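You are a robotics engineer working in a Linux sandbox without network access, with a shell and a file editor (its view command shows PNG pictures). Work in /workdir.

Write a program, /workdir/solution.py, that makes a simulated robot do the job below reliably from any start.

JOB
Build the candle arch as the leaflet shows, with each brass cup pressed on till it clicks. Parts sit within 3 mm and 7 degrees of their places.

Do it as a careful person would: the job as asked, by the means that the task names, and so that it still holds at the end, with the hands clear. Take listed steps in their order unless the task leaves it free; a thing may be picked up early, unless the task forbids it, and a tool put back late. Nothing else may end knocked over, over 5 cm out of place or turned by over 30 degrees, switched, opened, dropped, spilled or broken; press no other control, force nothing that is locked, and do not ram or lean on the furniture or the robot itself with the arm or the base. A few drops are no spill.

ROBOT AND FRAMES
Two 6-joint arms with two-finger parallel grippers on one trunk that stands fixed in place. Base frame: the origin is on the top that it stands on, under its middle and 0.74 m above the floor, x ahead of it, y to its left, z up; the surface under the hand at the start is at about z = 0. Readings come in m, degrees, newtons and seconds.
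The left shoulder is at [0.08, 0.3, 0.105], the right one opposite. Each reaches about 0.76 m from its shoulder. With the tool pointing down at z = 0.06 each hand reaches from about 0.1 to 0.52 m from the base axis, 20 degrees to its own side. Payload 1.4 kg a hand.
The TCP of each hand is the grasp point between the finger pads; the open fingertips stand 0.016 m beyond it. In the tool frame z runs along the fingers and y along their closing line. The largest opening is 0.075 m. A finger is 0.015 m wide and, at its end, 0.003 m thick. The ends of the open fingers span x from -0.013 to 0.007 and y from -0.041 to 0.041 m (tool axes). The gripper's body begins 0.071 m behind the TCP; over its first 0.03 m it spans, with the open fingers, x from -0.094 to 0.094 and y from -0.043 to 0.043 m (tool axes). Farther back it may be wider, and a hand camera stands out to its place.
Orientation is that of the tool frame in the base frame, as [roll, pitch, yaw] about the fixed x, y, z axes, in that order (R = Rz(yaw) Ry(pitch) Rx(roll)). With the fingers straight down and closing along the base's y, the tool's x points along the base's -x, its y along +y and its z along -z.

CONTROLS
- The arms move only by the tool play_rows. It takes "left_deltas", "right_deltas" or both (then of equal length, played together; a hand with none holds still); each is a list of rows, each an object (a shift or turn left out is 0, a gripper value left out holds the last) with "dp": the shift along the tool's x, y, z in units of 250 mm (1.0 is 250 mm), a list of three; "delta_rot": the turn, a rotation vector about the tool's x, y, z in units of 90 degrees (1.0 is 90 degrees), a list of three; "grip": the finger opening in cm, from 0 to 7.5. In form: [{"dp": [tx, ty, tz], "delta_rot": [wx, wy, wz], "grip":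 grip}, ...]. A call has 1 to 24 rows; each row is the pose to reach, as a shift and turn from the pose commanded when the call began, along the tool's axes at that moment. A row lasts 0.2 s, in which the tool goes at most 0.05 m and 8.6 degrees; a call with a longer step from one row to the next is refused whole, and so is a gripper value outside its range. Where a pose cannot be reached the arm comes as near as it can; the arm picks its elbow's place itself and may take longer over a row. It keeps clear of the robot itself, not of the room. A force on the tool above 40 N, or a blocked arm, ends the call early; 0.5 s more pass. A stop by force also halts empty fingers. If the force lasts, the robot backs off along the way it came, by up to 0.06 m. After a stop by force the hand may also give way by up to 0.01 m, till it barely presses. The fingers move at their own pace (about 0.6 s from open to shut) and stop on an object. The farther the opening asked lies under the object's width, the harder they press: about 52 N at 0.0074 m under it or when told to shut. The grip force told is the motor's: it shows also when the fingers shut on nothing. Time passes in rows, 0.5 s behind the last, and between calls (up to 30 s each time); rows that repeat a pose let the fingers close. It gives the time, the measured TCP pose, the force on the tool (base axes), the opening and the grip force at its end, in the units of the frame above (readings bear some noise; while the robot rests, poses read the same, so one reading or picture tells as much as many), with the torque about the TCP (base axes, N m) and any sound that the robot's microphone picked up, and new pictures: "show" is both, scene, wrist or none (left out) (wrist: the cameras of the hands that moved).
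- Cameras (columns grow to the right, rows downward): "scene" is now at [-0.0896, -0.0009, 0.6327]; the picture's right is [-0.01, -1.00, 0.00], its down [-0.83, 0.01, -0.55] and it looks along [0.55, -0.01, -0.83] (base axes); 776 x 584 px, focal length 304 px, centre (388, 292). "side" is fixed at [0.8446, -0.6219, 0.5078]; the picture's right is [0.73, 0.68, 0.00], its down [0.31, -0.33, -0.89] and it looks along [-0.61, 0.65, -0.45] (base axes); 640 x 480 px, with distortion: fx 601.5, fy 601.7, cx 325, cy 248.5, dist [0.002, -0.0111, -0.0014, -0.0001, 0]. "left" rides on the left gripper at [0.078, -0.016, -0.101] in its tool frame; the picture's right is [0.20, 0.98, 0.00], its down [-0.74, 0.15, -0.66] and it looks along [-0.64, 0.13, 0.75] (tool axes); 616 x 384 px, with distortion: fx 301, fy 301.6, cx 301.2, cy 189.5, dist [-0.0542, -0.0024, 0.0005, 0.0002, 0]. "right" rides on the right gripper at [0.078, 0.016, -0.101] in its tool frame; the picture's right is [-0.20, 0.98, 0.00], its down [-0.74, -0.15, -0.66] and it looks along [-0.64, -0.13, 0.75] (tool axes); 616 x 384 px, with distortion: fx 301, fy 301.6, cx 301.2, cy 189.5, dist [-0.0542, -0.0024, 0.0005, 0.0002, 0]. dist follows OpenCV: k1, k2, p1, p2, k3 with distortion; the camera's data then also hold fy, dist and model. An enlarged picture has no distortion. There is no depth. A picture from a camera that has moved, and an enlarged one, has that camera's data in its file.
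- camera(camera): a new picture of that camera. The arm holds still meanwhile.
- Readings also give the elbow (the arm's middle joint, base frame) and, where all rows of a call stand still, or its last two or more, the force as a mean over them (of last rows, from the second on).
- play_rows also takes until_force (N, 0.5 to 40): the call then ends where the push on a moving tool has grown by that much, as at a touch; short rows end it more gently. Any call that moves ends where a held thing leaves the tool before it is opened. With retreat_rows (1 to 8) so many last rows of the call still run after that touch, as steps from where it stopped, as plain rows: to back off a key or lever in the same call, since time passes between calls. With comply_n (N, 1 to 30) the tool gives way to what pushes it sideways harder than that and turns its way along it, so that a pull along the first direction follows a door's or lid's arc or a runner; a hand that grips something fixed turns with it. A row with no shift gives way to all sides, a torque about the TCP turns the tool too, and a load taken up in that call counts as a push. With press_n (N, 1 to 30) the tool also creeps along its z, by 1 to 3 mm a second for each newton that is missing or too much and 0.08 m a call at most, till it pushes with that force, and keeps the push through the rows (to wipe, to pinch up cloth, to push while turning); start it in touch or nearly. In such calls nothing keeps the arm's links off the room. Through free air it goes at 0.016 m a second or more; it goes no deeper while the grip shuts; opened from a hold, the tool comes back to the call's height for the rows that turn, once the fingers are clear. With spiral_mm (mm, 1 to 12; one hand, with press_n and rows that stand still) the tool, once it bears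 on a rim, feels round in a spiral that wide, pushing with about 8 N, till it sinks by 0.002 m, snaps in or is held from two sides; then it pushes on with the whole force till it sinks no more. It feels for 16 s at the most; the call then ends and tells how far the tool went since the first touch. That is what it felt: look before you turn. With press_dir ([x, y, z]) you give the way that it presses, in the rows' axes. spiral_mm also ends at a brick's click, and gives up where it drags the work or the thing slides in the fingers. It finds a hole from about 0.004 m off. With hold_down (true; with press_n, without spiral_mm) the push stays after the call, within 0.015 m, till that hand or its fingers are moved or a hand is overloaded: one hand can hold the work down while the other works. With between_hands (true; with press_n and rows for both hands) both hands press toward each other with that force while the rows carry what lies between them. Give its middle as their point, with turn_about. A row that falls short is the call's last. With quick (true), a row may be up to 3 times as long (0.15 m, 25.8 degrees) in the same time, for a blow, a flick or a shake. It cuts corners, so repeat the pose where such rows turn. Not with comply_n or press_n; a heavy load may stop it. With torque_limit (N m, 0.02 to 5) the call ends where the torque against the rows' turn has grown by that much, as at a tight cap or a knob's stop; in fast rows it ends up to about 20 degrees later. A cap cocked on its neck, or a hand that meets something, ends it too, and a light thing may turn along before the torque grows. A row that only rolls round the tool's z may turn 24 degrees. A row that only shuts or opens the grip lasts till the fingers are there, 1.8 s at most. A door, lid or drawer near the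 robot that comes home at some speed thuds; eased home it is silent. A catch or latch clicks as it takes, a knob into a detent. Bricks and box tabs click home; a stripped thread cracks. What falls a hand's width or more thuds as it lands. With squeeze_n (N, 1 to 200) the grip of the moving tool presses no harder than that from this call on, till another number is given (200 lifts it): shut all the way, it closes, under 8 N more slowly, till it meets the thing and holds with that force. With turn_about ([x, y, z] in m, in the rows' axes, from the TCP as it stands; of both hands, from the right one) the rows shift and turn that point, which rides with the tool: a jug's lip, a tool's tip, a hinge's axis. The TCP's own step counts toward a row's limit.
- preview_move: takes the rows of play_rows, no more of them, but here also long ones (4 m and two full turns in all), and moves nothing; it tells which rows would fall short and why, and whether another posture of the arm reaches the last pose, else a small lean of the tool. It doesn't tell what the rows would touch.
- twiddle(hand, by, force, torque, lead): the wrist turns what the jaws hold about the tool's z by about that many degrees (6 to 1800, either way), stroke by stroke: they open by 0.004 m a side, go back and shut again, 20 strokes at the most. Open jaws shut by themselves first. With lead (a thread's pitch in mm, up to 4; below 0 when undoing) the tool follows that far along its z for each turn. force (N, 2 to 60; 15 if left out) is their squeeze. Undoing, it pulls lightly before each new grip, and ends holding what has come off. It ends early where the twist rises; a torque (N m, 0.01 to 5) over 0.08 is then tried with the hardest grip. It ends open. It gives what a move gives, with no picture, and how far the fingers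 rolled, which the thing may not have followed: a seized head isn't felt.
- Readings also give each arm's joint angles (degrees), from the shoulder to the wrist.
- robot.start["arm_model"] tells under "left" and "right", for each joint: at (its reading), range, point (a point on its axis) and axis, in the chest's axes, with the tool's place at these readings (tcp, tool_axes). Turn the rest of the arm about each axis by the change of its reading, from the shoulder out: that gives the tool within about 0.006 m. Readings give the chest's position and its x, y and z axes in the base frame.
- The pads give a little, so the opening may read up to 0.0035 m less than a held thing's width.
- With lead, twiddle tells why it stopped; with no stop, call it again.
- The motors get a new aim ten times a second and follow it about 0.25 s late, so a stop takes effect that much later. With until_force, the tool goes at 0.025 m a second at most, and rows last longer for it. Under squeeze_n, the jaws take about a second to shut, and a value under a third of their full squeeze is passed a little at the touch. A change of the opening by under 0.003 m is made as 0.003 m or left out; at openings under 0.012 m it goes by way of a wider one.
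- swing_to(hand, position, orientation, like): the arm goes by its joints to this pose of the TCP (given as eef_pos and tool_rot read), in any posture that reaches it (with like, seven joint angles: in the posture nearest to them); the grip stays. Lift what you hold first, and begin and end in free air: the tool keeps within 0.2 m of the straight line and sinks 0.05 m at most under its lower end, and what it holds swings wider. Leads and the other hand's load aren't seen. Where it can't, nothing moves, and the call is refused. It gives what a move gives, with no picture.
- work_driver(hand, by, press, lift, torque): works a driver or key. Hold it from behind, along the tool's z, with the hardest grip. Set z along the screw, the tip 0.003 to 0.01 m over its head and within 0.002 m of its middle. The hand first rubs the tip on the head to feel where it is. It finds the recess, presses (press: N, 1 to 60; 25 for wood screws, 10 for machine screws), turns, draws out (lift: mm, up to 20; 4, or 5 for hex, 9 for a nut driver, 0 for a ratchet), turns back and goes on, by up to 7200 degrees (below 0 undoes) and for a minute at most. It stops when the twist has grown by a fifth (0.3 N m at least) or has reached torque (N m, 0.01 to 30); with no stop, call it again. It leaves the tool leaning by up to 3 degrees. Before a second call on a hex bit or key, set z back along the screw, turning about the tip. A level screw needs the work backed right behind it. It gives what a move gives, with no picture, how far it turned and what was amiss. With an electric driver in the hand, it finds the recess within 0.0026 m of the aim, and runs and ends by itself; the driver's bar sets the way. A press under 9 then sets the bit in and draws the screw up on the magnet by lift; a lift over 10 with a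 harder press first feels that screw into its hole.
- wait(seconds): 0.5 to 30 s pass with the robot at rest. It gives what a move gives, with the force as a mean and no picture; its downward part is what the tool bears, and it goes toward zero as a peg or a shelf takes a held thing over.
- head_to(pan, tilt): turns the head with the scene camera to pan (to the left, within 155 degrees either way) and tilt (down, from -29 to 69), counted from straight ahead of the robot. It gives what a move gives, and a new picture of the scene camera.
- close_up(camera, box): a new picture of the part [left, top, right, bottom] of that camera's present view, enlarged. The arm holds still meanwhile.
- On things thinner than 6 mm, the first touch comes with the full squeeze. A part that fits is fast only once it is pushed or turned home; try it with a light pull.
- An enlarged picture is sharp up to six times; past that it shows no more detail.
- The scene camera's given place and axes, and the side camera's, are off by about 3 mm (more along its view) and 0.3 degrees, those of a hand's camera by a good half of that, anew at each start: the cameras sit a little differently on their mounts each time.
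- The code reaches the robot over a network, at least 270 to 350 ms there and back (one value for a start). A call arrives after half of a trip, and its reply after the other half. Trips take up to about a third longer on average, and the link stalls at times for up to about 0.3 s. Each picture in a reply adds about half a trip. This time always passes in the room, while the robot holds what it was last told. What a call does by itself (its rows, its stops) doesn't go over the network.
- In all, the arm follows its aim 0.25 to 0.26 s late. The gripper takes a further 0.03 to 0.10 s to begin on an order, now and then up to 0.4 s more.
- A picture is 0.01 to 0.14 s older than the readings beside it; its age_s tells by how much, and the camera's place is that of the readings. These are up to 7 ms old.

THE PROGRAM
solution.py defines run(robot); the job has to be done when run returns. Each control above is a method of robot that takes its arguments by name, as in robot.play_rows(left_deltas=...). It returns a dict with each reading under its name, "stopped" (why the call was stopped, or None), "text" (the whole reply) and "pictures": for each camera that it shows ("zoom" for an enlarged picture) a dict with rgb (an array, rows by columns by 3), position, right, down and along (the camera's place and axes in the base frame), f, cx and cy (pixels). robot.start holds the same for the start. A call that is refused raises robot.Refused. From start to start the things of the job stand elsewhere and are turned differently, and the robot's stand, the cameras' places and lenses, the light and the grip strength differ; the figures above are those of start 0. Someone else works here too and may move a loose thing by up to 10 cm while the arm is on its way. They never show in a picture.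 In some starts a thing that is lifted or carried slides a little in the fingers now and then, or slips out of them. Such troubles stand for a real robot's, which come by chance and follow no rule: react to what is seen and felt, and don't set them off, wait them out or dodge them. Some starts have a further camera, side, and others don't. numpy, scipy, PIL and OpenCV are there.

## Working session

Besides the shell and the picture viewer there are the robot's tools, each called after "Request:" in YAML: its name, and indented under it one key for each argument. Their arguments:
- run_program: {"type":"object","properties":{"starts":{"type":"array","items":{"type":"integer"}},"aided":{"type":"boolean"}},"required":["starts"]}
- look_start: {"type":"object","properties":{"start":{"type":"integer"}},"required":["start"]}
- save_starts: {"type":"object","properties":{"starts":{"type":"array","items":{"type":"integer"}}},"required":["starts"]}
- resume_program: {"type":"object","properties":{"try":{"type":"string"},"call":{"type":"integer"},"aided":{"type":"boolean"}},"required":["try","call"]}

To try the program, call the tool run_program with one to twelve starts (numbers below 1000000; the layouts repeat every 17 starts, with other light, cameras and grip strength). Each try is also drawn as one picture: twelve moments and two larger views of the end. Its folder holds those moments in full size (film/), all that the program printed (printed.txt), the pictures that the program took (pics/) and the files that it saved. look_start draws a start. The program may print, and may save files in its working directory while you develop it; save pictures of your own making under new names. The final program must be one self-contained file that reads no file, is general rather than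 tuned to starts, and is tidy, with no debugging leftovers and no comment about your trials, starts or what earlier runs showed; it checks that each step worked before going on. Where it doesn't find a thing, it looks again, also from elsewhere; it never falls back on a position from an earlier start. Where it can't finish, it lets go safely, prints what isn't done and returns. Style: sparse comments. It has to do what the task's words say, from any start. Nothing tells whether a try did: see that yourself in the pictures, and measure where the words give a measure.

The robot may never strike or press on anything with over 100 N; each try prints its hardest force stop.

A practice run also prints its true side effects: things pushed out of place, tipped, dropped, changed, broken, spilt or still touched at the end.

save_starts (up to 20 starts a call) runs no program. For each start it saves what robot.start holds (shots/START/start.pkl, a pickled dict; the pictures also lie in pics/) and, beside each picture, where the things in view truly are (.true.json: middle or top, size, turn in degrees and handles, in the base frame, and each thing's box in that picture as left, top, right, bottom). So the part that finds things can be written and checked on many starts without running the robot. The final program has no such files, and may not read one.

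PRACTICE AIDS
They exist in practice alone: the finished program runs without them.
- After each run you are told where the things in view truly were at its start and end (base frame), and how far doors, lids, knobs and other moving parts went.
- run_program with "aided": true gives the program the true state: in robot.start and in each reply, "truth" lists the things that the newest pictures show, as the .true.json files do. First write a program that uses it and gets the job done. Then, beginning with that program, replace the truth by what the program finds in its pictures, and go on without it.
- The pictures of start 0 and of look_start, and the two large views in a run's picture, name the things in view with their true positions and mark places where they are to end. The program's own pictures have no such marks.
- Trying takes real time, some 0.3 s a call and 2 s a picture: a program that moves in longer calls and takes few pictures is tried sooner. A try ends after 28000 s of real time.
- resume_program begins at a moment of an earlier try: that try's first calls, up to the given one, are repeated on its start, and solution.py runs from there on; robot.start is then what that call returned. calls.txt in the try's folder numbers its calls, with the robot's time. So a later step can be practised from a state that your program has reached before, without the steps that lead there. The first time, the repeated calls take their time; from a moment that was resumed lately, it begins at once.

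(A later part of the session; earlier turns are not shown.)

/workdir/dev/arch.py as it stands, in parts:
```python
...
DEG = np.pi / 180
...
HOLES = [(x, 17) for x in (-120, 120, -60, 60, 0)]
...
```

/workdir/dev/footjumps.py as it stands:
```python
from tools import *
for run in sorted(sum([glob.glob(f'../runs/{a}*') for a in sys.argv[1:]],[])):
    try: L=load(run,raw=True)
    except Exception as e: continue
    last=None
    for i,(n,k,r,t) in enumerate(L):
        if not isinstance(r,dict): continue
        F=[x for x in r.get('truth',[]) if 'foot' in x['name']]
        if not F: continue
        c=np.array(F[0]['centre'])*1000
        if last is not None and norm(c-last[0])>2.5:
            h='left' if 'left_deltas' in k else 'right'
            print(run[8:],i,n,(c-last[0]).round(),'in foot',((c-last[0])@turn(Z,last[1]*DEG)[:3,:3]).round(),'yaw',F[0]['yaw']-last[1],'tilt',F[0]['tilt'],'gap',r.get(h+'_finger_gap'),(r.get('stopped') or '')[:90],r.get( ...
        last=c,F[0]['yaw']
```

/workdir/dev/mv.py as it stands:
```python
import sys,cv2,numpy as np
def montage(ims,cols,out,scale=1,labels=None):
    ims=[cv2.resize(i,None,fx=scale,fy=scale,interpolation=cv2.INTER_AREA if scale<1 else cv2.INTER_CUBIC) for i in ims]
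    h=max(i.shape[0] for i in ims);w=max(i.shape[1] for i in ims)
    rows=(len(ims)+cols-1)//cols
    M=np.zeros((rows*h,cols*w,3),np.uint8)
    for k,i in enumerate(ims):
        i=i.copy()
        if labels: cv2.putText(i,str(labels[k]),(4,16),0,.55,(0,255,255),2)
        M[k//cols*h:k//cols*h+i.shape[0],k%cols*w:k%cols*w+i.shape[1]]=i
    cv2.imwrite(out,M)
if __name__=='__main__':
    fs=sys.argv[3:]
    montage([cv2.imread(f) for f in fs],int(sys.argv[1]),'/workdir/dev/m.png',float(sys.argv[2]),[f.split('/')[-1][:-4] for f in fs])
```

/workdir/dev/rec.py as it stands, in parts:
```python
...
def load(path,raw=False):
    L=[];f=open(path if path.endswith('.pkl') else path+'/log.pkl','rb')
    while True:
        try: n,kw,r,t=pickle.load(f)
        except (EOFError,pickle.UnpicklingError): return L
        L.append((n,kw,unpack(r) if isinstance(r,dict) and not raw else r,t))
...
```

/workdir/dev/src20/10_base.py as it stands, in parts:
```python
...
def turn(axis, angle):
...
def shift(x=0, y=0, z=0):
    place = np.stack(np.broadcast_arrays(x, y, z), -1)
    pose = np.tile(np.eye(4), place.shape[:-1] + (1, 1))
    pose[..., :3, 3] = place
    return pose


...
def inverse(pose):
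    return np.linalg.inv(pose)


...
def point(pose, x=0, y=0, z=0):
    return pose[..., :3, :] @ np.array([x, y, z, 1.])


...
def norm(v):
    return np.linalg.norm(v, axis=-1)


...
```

```bash
cd /workdir; export OMP_NUM_THREADS=1 OPENBLAS_NUM_THREADS=1; ls runs | tail -14; cd dev; python3 footjumps.py 021; for s in 149 150; do echo == $s; grep -v "     fit \|fixture\|BEST\|review\|near\|fit c" ../runs/021_start$s/dbg.txt | awk '{n=substr($1,2)+0; if (n>=335 && n<=420) print}' | cut -c1-200; done
```

```text
020_start120
020_start132
021_start136
021_start137
021_start138
021_start139
021_start142
021_start143
021_start145
021_start146
021_start148
021_start149
021_start150
021_start152
021_start139 141 play_rows [-3.  0.  0.] in foot [3. 0. 0.] yaw 0.0 tilt 0 gap 0.0106  
021_start139 143 play_rows [-18.   0.   0.] in foot [18.  1.  0.] yaw 1.0 tilt 0 gap 0.0106  
021_start149 409 play_rows [-4. -4.  0.] in foot [ 5. -3.  0.] yaw 0.0 tilt 0 gap 0.0302  
021_start149 610 play_rows [ 0. -3.  0.] in foot [3. 1. 0.] yaw 4.0 tilt 0 gap 0.0211  
021_start149 611 play_rows [ 13. -21.  29.] in foot [19. 16. 29.] yaw 47.0 tilt 16 gap 0.0206  
021_start149 612 play_rows [ -7.   4. -29.] in foot [ -7.  -3. -29.] yaw 8.0 tilt 0 gap 0.0 stopped in row 1 (right hand): the held thing left the tool; the commanded pose is now the thud
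021_start149 681 play_rows [2. 2. 0.] in foot [0. 3. 0.] yaw -3.0 tilt 0 gap 0.0216  
021_start149 682 play_rows [ 3. -3. 35.] in foot [ 4.  0. 35.] yaw 3.0 tilt 1 gap 0.0204  
021_start149 683 play_rows [-113.  -89.   38.] in foot [ -19. -143.   38.] yaw 43.0 tilt 3 gap 0.0204  
021_start149 686 play_rows [  4.   3. -65.] in foot [  4.   3. -65.] yaw 7.0 tilt 3 gap 0.0206 stopped in row 17 (right hand): the force on the tool changed by as much as was asked; the 
021_start150 414 play_rows [34.  4.  0.] in foot [33.  9.  0.] yaw 0.0 tilt 0 gap 0.0306  
021_start150 415 play_rows [ 2. -3.  0.] in foot [ 2. -3.  0.] yaw 0.0 tilt 0 gap 0.0385  
021_start150 416 play_rows [-1.  0.  5.] in foot [-1. -0.  5.] yaw -2.0 tilt 2 gap 0.0385  
021_start150 417 camera [ 6.  6. -5.] in foot [ 5.  7. -5.] yaw -4.0 tilt 0 gap None  
021_start150 418 close_up [ 0. -5.  0.] in foot [ 1. -5.  0.] yaw -1.0 tilt 0 gap None  
021_start150 426 close_up [ 21. -46.   1.] in foot [ 33. -38.   1.] yaw -28.0 tilt 1 gap None  
021_start150 427 head_to [ 13. -17.   0.] in foot [21. -3.  0.] yaw -9.0 tilt 0 gap 0.075  
021_start150 428 close_up [-4. -4.  0.] in foot [ 1. -6.  0.] yaw 0.0 tilt 0 gap None  
021_start150 684 play_rows [-7. -3. -1.] in foot [-2. -7. -1.] yaw -11.0 tilt 0 gap 0.0213  
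021_start150 685 play_rows [-16.  12.  31.] in foot [-18.  -9.  31.] yaw -2.0 tilt 11 gap 0.0215  
021_start150 686 play_rows [-148.  -39.   18.] in foot [ -25. -151.   18.] yaw -17.0 tilt 15 gap 0.0213  
021_start150 687 camera [ 4. -3. -3.] in foot [ 3.  4. -3.] yaw -3.0 tilt 10 gap None  
021_start150 688 close_up [ 0.  0. -3.] in foot [ 0.  0. -3.] yaw -27.0 tilt 10 gap None  
021_start150 689 play_rows [ -4.  21. -43.] in foot [-18. -12. -43.] yaw -48.0 tilt 0 gap 0.0 stopped in row 1 (left hand): the force on the tool changed by as much as was asked; the c 
021_start150 770 play_rows [4. 9. 0.] in foot [-7. -7.  0.] yaw -12.0 tilt 0 gap 0.0215  
021_start150 771 play_rows [ 3. -4. 31.] in foot [-2.  4. 31.] yaw -1.0 tilt 4 gap 0.0213  
021_start150 772 play_rows [ -4. -73. -31.] in foot [ 12.  72. -31.] yaw 296.0 tilt 0 gap 0.0 stopped in row 5 (right hand): the held thing left the tool; the commanded pose is now the 
021_start150 837 play_rows [10. -1.  0.] in foot [-6. -8.  0.] yaw -14.0 tilt 0 gap 0.0211  
021_start150 838 play_rows [ 21. -48.  31.] in foot [-52.  -5.  31.] yaw -49.0 tilt 12 gap 0.0192  
021_start150 839 play_rows [ -2.  -8. -31.] in foot [ -8.  -2. -31.] yaw 0.0 tilt 0 gap 0.0 stopped in row 1 (left hand): the held thing left the tool; the commanded pose is now the  
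021_start150 909 play_rows [-9.  3.  0.] in foot [-2.  9.  0.] yaw -5.0 tilt 0 gap 0.0215  
021_start150 910 play_rows [ 3. -1. 17.] in foot [ 1. -3. 17.] yaw -1.0 tilt 8 gap 0.0212  
021_start150 911 play_rows [  2. -11. -17.] in foot [ -8.  -8. -17.] yaw -3.0 tilt 0 gap 0.0 stopped in row 1 (left hand): the held thing left the tool; the commanded pose is now the  
021_start150 951 play_rows [-6. -3.  1.] in foot [-6.  3.  1.] yaw -2.0 tilt 1 gap 0.0213  
021_start150 952 play_rows [ -4. -17.  -1.] in foot [-15.  -8.  -1.] yaw -11.0 tilt 0 gap 0.0 stopped in row 2 (right hand): the held thing left the tool; the commanded pose is now the 
== 149
c335   above [ 0.4 -0.1 18.5] [ 1.4 -2.   0. ]
c336   entered [1.  0.2 9.7] [-0.4  0.8 -0.5]
c337   down [ 0.6  0.7 -1.1] [-0.9  0.6  1.3]
c342   left [0.74, 0.88] 0.67 [ 0.6 -0.3 -1.   0.1 -0.2  0. ] foot [-0.   0.3]
c342   lengths [30, 49, 101]
c342 plan cup right 25 cost 1.5 direct
c347 seize cup [ 369.7 -378.4   22.8] moved [ 0.1 -0.1  0.3] share [0.66, 0.61] q [-15. -10.  40.  32.   4.  -3.] open 12.0
c351   gap 24.2 miss [ 0.2 -0.7  0.9] force [ 1.4 -1.1  1.9]
c355 aim cup share [[0.52, 0.64], [0.79, 0.83], [0.54, 0.7]] hold [-2.4  0.   0.5 -0.2 -1.2  0. ] foot [ 0.8 -0.8] at [ 1.5 -4.5 45.4] q [ 49.  34. -30.  57.   2.   1.]
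c359 aim cup share [[0.57, 0.63], [0.8, 0.88], [0.73, 0.68]] hold [ 0.2 -0.1 -0.3 -0.1  0.1  0. ] foot [-0.  -0.5] at [-0.8  1.3 14.5] q [ 48.  35. -25.  50.   1.   2.]
c361   above [0.6 0.6 8.2] [-0.2 -0.7 -0.9]
c366   left [0.6, 0.7] 0.0 [ 0.8  0.6  0.4  0.2 -1.3  0. ] foot [-0.6  0.4]
c372 seize cup [395.2  84.3  72.6] moved [0.6 0.1 0.2] share [0.56, 0.73] q [-33.  12.   1.  55.   2.  -2.] open 12.0
c378   gap 24.2 miss [ 0.6 -0.3 -0.2] force [-1.5  0.5  0.9]
c379   press 12 [ 0.   1.  -1.9] [-1.3  0.2 12.6]
c380   !! snap None
c380   press 18 [-0.7  0.8 -3.5] [-1.3  0.1 16.9]
c384 plan cup right 21 cost 0.6 direct
c390 seize cup [ 335.1 -256.9   22.7] moved [ 1.6 -1.4  0.1] share [0.57, 0.66] q [ 9. -4. 30. 49.  3. -2.] open 12.0
c396   gap 24.2 miss [-0.4  0.7  0.2] force [-1.4 -0.3 -0.4]
c400 aim cup share [[0.59, 0.65], [0.81, 0.88], [0.56, 0.69]] hold [-1.4 -0.3 -0.2 -0.2  0.   0. ] foot [-0.4 -0.4] at [-1.4  0.3 44.4] q [27.  5.  7. 63.  2.  1.]
c404 aim cup share [[0.61, 0.7], [0.8, 0.77], [0.48, 0.7]] hold [ 0.4 -0.2 -0.5 -0.3 -3.1  0. ] foot [0.5 0. ] at [-0.6  0.9 15.2] q [27.  5. 14. 56.  2.  0.]
c408   above [-1.4  0.5  8.7] [-0.2 -0.6 -1.3]
c413   left [0.07, 0.02] 0.0 [-0.5  0.1 -0.7 -0.3 -1.2  0. ] foot [-0.2 -1.9]
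c413 Trying again, since the cup did not stay where it was put.
== 150
c337 seize cup [ 357.9 -331.7   22.5] moved [ 0.4 -0.2  0.5] share [0.56, 0.67] q [-7. -6. 34. 41.  2. -3.] open 12.0
c341   gap 24.4 miss [ 0.4 -0.1  0.2] force [-1.1 -0.7  1.2]
c345 aim cup share [[0.66, 0.61], [0.77, 0.9], [0.48, 0.59]] hold [ 1.2 -0.2 -0.5 -0.2 -1.3  0. ] foot [ 0.  -0.1] at [-2.5  0.4 41.5] q [ 75.  35. -33.  66.  -1.   6.]
c348 aim cup share [[0.65, 0.67], [0.92, 0.86], [0.54, 0.58]] hold [ 0.3  0.1 -0.2 -0.2  0.2  0. ] foot [-0.1  0.4] at [-0.2 -1.4 14.7] q [ 74.  36. -28.  62.  -0.   6.]
c350   above [ 0.2 -0.5  7.7] [0.5 0.9 0.1]
c355   left [0.68, 0.68] 0.0 [ 0.5  1.   0.9  1.8 -0.5  0. ] foot [ 0.1 -0. ]
c361 seize cup [187.1 164.7  72.3] moved [ 0.9 -0.  -0.2] share [0.56, 0.66] q [-47. -29.  35.  67.  -1.  -8.] open 12.0
c365   gap 24.3 miss [ 0.3 -0.4 -0. ] force [-0.8  1.2  0. ]
c366   press 12 [ 0.2  0.4 -1.3] [-0.3  0.5 12.8]
c367   !! snap None
c367   press 18 [-0.   0.1 -2.4] [ 0.1  0.6 15.6]
c371 plan cup left 23 cost 0.8 direct
c374 seize cup [ 243.9 -183.1   21. ] moved [ 0.8 -0.6 -0.7] share [0.62, 0.69] q [-69.  37. -23.  50.  -3.   3.] open 12.0
c379   gap 34.1 miss [-0.4  0.6 -1.1] force [-1.7  3.   0.1]
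c379 Trying again, since the fingers missed the cup.
c388 search: missing [] looks at [[245.0, -183.0, 21.0]]
c392 search: missing [] looks at []
c392 plan cup left 23 cost 1.1 direct
c398 seize cup [ 244.4 -182.1   22.4] moved [ 0.1  0.3 -0. ] share [0.54, 0.5] q [-73.  42. -32.  61.  13. -43.] open 12.0
c403   gap 24.4 miss [-0.1  0.6 -0.5] force [-2.4  2.1  0. ]
c407 aim cup share [[0.51, 0.64], [0.68, 0.87], [0.67, 0.7]] hold [ 1.1  0.3 -1.2  0.3 -0.4  0. ] foot [ 0.4 -0.2] at [ 3.1 -1.1 41.4] q [-25.  15.  -3.  55.  -1.  -5.]
c410 aim cup share [[0.62, 0.63], [0.87, 0.88], [0.81, 0.7]] hold [ 0.   0.1 -0.2  0.2  0.9  0. ] foot [0.1 0.2] at [ 0.4 -0.7 14.6] q [-25.  15.   3.  49.  -1.  -5.]
c413   above [ 0.3 -0.6  8.1] [ 0.8 -1.2  0.5]
c418   left [0.15, 0.11] 0.0 [-0.3  0.1 -1.2  0.4 -0.1  0. ] foot [-1.1 -0.9]
c418 Trying again, since the cup did not stay where it was put.
```

```bash
cd /workdir; cat runs/021_start136/printed.txt 2>/dev/null | tail -5; ls runs/021_start136 2>/dev/null | head; df -h /workdir | tail -1; free -m; nproc
```

```text
dbg.txt
log.pkl
pics
printed.txt
solution.py
st
/dev/vda        252G  7.5G   74G  10% /
               total        used        free      shared  buff/cache   available
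Mem:            3984         540        2659          13        1018        3444
Swap:              0           0           0
2
```

```bash
cd /workdir; export OMP_NUM_THREADS=1 OPENBLAS_NUM_THREADS=1; for s in 136 137 142 145 146 148 152; do echo $s $(tail -1 runs/021_start$s/dbg.txt | cut -c1-100) $(stat -c %y runs/021_start$s/dbg.txt); cat runs/021_start$s/printed.txt; done; dmesg 2>/dev/null | tail -5; cd dev; python3 - <<'E'
from tools import *
for run,a,b in(('149',407,414),('150',412,429)):
  L=load('../runs/021_start'+run,raw=True)
  for i in range(a,b):
    n,k,r,t=L[i]
    print(i,n,r.get('time'),r.get('heard',''),[(x['name'][:9],np.round(np.array(x['centre'])*1000).astype(int).tolist(),x.get('tilt')) for x in r.get('truth',[]) if 'foot' in x['name'] or 'cup' in x['name'] or 'column' in x['name']])
E
```

```text
136 c37 BEST cup [ 280.2 -192.6 22.3] 0 [(0.71, 212.0, 0), (0.43, 56.4, 179), (0.32, 12.1, 48), (0. 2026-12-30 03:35:47.331612204 +0000
137 c37 BEST medium column [417.4 129.5 38.7] 0 [(0.76, 156.8, 0), (0.76, 133.2, 0), (0.34, 7.2, 69) 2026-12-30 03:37:13.195615342 +0000
142 c38 BEST cup [ 172. -469.1 13.7] 1 [(0.66, 140.9, 1), (0.47, 49.2, 30), (0.43, 41.6, 30), (0.3 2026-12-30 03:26:48.279592502 +0000
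145 c37 BEST medium column [406.8 477.7 39.3] 0 [(0.77, 174.4, 0), (0.78, 151.3, 0), (0.3, 3.8, 30), 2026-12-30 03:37:02.535614952 +0000
146 c37 BEST cup [ 230.9 -216.4 14.7] 25 [(0.6, 128.0, 25), (0.45, 55.3, 113), (0.51, 33.8, 27), (0 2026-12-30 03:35:43.127612050 +0000
148 c38 fit cup [ 319.1 -303.3 25.2] 113 36 0.29 0.29 0 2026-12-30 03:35:49.999612301 +0000
152 c38 fit medium column [387. 315.4 39.3] 0 156 0.83 0.78 0 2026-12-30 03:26:48.627592514 +0000
407 play_rows 795.5  [('candle ar', [349, -27, 14], 0), ('short col', [340, -148, 39], 0), ('medium co', [353, -90, 51], 0), ('tall colu', [366, -32, 64], 0), ('medium co', [379, 28, 51], 0), ('short col', [392, 86, 39], 0), ('brass can', [236, -230, 22], 0), ('brass can', [156, -318, 14], 0)]
408 play_rows 796.8  [('candle ar', [349, -27, 14], 0), ('short col', [340, -148, 39], 0), ('medium co', [353, -90, 51], 0), ('tall colu', [366, -32, 64], 0), ('medium co', [379, 28, 51], 0), ('short col', [392, 86, 39], 0), ('brass can', [236, -230, 22], 0), ('brass can', [156, -318, 14], 0)]
409 play_rows 798.3  [('candle ar', [345, -31, 14], 0), ('short col', [335, -153, 39], 3), ('medium co', [337, -92, 82], 19), ('tall colu', [365, -50, 64], 0), ('medium co', [377, 24, 52], 4), ('short col', [389, 82, 39], 0), ('brass can', [236, -230, 22], 0), ('brass can', [156, -318, 14], 0)]
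410 play_rows 800.0  [('candle ar', [344, -31, 14], 0), ('short col', [333, -151, 39], 0), ('medium co', [177, -46, 11], 90), ('tall colu', [364, -48, 64], 0), ('medium co', [526, 14, 36], 150), ('short col', [387, 82, 39], 0), ('brass can', [236, -230, 22], 0), ('brass can', [156, -318, 14], 0)]
411 play_rows 802.0  [('candle ar', [344, -31, 14], 0), ('short col', [334, -152, 39], 0), ('medium co', [166, -51, 11], 90), ('tall colu', [364, -48, 64], 0), ('medium co', [526, 14, 36], 150), ('short col', [388, 82, 39], 0), ('brass can', [236, -230, 22], 0), ('brass can', [156, -318, 14], 0)]
412 camera None  [('candle ar', [344, -31, 14], 0), ('short col', [334, -152, 39], 0), ('medium co', [166, -51, 11], 90), ('tall colu', [364, -48, 64], 0), ('medium co', [526, 14, 36], 150), ('short col', [388, 82, 39], 0), ('brass can', [236, -230, 22], 0), ('brass can', [156, -318, 14], 0)]
413 close_up None  [('candle ar', [344, -31, 14], 0), ('short col', [334, -152, 39], 0), ('medium co', [166, -51, 11], 90), ('tall colu', [364, -48, 64], 0), ('medium co', [526, 14, 36], 150), ('short col', [388, 82, 39], 0), ('brass can', [236, -230, 22], 0), ('brass can', [156, -318, 14], 0)]
412 play_rows 910.6  [('candle ar', [300, 129, 14], 0), ('short col', [185, 165, 39], 0), ('medium co', [362, 137, 51], 0), ('tall colu', [303, 146, 64], 0), ('medium co', [244, 155, 51], 0), ('short col', [421, 128, 39], 0), ('brass can', [420, 127, 83], 1), ('brass can', [236, -280, 22], 0)]
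413 play_rows 911.9  [('candle ar', [300, 129, 14], 0), ('short col', [185, 165, 39], 0), ('medium co', [362, 137, 51], 0), ('tall colu', [303, 146, 64], 0), ('medium co', [244, 155, 51], 0), ('short col', [421, 128, 39], 0), ('brass can', [420, 127, 82], 1), ('brass can', [236, -280, 22], 0)]
414 play_rows 913.6  [('candle ar', [334, 133, 14], 0), ('short col', [220, 168, 40], 4), ('medium co', [397, 140, 53], 0), ('tall colu', [335, 150, 64], 3), ('medium co', [298, 157, 41], 5), ('short col', [456, 130, 39], 0), ('brass can', [428, 276, 26], 117), ('brass can', [236, -280, 22], 0)]
415 play_rows 915.1  [('candle ar', [336, 130, 14], 0), ('short col', [220, 166, 39], 0), ('medium co', [411, 135, 45], 2), ('tall colu', [305, 200, 11], 90), ('medium co', [299, 160, 51], 0), ('short col', [456, 128, 40], 4), ('brass can', [445, 206, 17], 114), ('brass can', [236, -280, 22], 0)]
416 play_rows 916.7  [('candle ar', [335, 130, 19], 2), ('short col', [220, 169, 46], 4), ('medium co', [411, 126, 55], 2), ('tall colu', [306, 205, 11], 90), ('medium co', [300, 161, 57], 2), ('short col', [453, 122, 47], 6), ('brass can', [467, 213, 17], 114), ('brass can', [236, -280, 22], 0)]
417 camera None  [('candle ar', [341, 136, 14], 0), ('short col', [229, 183, 41], 1), ('medium co', [417, 127, 53], 1), ('tall colu', [313, 207, 11], 90), ('medium co', [309, 168, 51], 0), ('short col', [462, 122, 40], 4), ('brass can', [467, 213, 17], 114), ('brass can', [236, -280, 22], 0)]
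418 close_up None  [('candle ar', [341, 131, 14], 0), ('short col', [231, 181, 39], 3), ('medium co', [415, 121, 53], 0), ('tall colu', [313, 207, 11], 90), ('medium co', [310, 164, 51], 0), ('short col', [461, 114, 41], 2), ('brass can', [467, 213, 17], 114), ('brass can', [236, -280, 22], 0)]
419 wait 921.5  []
420 play_rows 923.3  []
421 play_rows 929.3  []
422 play_rows 931.1  []
423 head_to 932.8  []
424 close_up None  []
425 close_up None  []
426 close_up None  [('candle ar', [362, 85, 15], 1), ('short col', [287, 180, 41], 3), ('medium co', [422, 44, 54], 2), ('tall colu', [346, 203, 11], 90), ('medium co', [351, 130, 52], 2), ('short col', [460, 14, 40], 3), ('brass can', [467, 213, 17], 114), ('brass can', [236, -280, 22], 0)]
427 head_to 941.2  [('candle ar', [375, 68, 15], 0), ('short col', [315, 173, 40], 2), ('medium co', [426, 17, 53], 1), ('tall colu', [365, 197, 11], 90), ('medium co', [369, 114, 51], 0), ('short col', [460, -18, 40], 2), ('brass can', [467, 213, 17], 114), ('brass can', [236, -280, 22], 0)]
428 close_up None  [('candle ar', [371, 64, 15], 0), ('short col', [313, 170, 40], 1), ('medium co', [426, 17, 54], 5), ('tall colu', [365, 197, 11], 90), ('medium co', [367, 111, 52], 1), ('short col', [458, -21, 40], 0), ('brass can', [467, 213, 17], 114), ('brass can', [236, -280, 22], 0)]
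```

View /workdir/runs/021_start149/fit_c413.jpg

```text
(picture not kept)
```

View /workdir/runs/021_start150/fit_c418.jpg

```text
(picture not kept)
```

```bash
cd /workdir; export OMP_NUM_THREADS=1 OPENBLAS_NUM_THREADS=1; cd dev; cat > jolts.py <<'E'
from tools import *
# a jolt: a wooden part seated in the foot moves >2.5 mm while the hand holds a cup or nothing
for run in sorted(sum([glob.glob(f'../runs/{a}*') for a in sys.argv[1:]],[])):
    try: L=load(run,raw=True)
    except Exception as e: continue
    last=None;snaps=[];ev=[]
    for i,(n,k,r,t) in enumerate(L):
        if not isinstance(r,dict): continue
        if 'snap' in r.get('heard','') or 'click' in r.get('heard',''): snaps.append(i)
        T=r.get('truth',[]);F=[x for x in T if 'foot' in x['name']]
        if not F: continue
        P=shift(*np.array(F[0]['centre'])*1000)@turn(Z,F[0]['yaw']*DEG)
        C=np.array([point(inverse(P),*np.array(x['centre'])*1000) for x in T if 'column' in x['name']]).reshape(-1,3)
        seated=sum(any(norm(c[:2]-h)<2.5 and min(abs(c[2]-z) for z in(25,37,50))<2.5 for c in C) for h in HOLES)
        if last is not None and n=='play_rows' and len(C)>=last[1] and seated<last[0]:
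            h='left' if 'left_deltas' in k else 'right'
            ev.append(f"   c{i} seated {last[0]}->{seated} snaps before {len(snaps)} gap {r[h+'_finger_gap']} rows {len(k[h+'_deltas'])} uf {k.get('until_force')} F {r[h+'_wrist_force']} {(r.get('stopped') or '')[:90]} {r.get('heard','')}")
        last=seated,len(C)
    print(run[8:],len(L),'snaps',snaps);print(*ev[:4],sep='\n') if ev else 0
E
python3 jolts.py 012 013 014 015 016 017 020 021 2>&1 | cut -c1-220
```

```text
012_start5 424 snaps [218, 240, 261, 282, 311]
   c263 seated 5->4 snaps before 3 gap 0.0243 rows 3 uf None F [-2.6, -2.6, 32.8]  
   c308 seated 5->4 snaps before 4 gap 0.0243 rows 7 uf 7 F [-0.5, 0.0, 5.3]  
013_start102 647 snaps [222, 430, 450, 466, 535]
   c220 seated 5->2 snaps before 0 gap 0.0244 rows 7 uf 7 F [-1.4, -0.3, -0.5] stopped in row 7 (left hand): the force on the tool changed by as much as was asked; the c thud
013_start103 2 snaps []
013_start104 617 snaps [280, 297, 316, 334, 518]
   c199 seated 2->1 snaps before 0 gap 0.0205 rows 1 uf None F [-1.5, 1.7, -0.1]  
013_start105 504 snaps [213]
013_start106 519 snaps [253]
   c177 seated 2->1 snaps before 0 gap 0.0207 rows 11 uf 7 F [-0.9, 1.1, -0.1] stopped in row 5 (left hand): the force on the tool changed by as much as was asked; the c 
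013_start108 605 snaps [360, 380, 549, 590]
   c588 seated 5->4 snaps before 3 gap 0.0241 rows 7 uf 7 F [-1.1, -0.3, 1.8] stopped in row 6 (right hand): the force on the tool changed by as much as was asked; the  thud
   c591 seated 4->3 snaps before 4 gap 0.0241 rows 3 uf None F [0.2, 0.3, -0.6]  
013_start109 443 snaps [244, 265, 294, 331]
   c175 seated 4->3 snaps before 0 gap 0.021 rows 7 uf None F [-0.2, 0.4, -0.8]  
   c178 seated 4->3 snaps before 0 gap 0.021 rows 14 uf None F [-2.4, 0.4, -1.3]  
   c186 seated 4->3 snaps before 0 gap 0.021 rows 2 uf None F [0.2, -0.8, -1.0]  
   c286 seated 5->3 snaps before 2 gap 0.0241 rows 7 uf 7 F [0.2, 0.4, 1.8] stopped in row 5 (left hand): the force on the tool passed its limit at 79 N (the readings 
013_start110 702 snaps [233, 251, 273, 292, 312]
   c132 seated 1->0 snaps before 0 gap 0.0204 rows 1 uf None F [0.3, 1.1, 0.3]  
   c391 seated 5->4 snaps before 5 gap 0.0189 rows 3 uf None F [-2.0, -1.0, 24.0]  
   c413 seated 5->4 snaps before 5 gap 0.0189 rows 3 uf None F [-1.9, -0.7, 24.1]  
   c426 seated 5->4 snaps before 5 gap 0.0189 rows 2 uf None F [-0.4, -1.8, 25.6]  
013_start112 335 snaps []
   c170 seated 2->1 snaps before 0 gap 0.021 rows 4 uf None F [0.6, -0.4, -1.0]  
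   c211 seated 2->1 snaps before 0 gap 0.0206 rows 1 uf None F [-0.8, 0.4, 0.2]  
013_start113 628 snaps [338, 403, 429, 447]
013_start115 2 snaps []
013_start117 529 snaps [237]
   c260 seated 5->4 snaps before 1 gap 0.0244 rows 3 uf None F [0.8, -0.4, -0.4]  
020_start120 580 snaps [298, 335, 375, 413, 449]
   c143 seated 1->0 snaps before 0 gap 0.0204 rows 1 uf None F [1.0, -1.4, 0.7]  
   c149 seated 1->0 snaps before 0 gap 0.0204 rows 1 uf None F [1.0, -0.5, -0.9]  
   c173 seated 2->1 snaps before 0 gap 0.0204 rows 1 uf None F [0.3, -1.2, 0.4]  
020_start132 682 snaps [383, 436, 521]
   c218 seated 1->0 snaps before 0 gap 0.0205 rows 1 uf None F [-1.2, -0.6, -0.7]  
   c242 seated 2->1 snaps before 0 gap 0.0205 rows 1 uf None F [0.3, -1.0, 0.2]  
   c249 seated 2->1 snaps before 0 gap 0.0205 rows 1 uf None F [0.7, -0.8, 0.7]  
   c305 seated 4->3 snaps before 0 gap 0.0205 rows 1 uf None F [0.7, -0.2, -1.4]  
021_start136 38 snaps []
021_start137 38 snaps []
021_start138 594 snaps [316, 351, 387, 424, 459]
   c146 seated 1->0 snaps before 0 gap 0.0205 rows 1 uf None F [-0.1, 0.8, -0.7]  
   c192 seated 2->1 snaps before 0 gap 0.0205 rows 1 uf None F [-0.9, -1.5, -1.2]  
   c196 seated 2->1 snaps before 0 gap 0.0205 rows 1 uf None F [1.1, -1.3, 0.6]  
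021_start139 585 snaps []
021_start142 39 snaps []
021_start143 569 snaps [274, 314, 352, 388, 424]
   c135 seated 1->0 snaps before 0 gap 0.0203 rows 1 uf None F [1.8, -0.6, 0.6]  
   c159 seated 2->1 snaps before 0 gap 0.0203 rows 1 uf None F [-1.3, 1.0, -1.0]  
021_start145 38 snaps []
021_start146 38 snaps []
021_start148 39 snaps []
021_start149 1115 snaps [380]
   c144 seated 1->0 snaps before 0 gap 0.0206 rows 1 uf None F [1.8, -1.7, 0.3]  
   c227 seated 4->3 snaps before 0 gap 0.0204 rows 1 uf None F [-0.4, 0.0, -1.1]  
   c236 seated 4->3 snaps before 0 gap 0.0204 rows 1 uf None F [0.4, -0.4, -1.2]  
   c251 seated 4->3 snaps before 0 gap 0.0204 rows 1 uf None F [0.2, 0.4, -2.5]  
021_start150 958 snaps [367]
   c149 seated 1->0 snaps before 0 gap 0.0205 rows 1 uf None F [-1.0, -1.0, 0.4]  
   c155 seated 1->0 snaps before 0 gap 0.0205 rows 1 uf None F [0.6, -0.4, 1.1]  
   c178 seated 2->1 snaps before 0 gap 0.0207 rows 1 uf None F [-1.0, 0.4, -0.2]  
   c284 seated 4->3 snaps before 0 gap 0.0191 rows 1 uf None F [1.3, 2.0, -1.3]  
021_start152 39 snaps []
```

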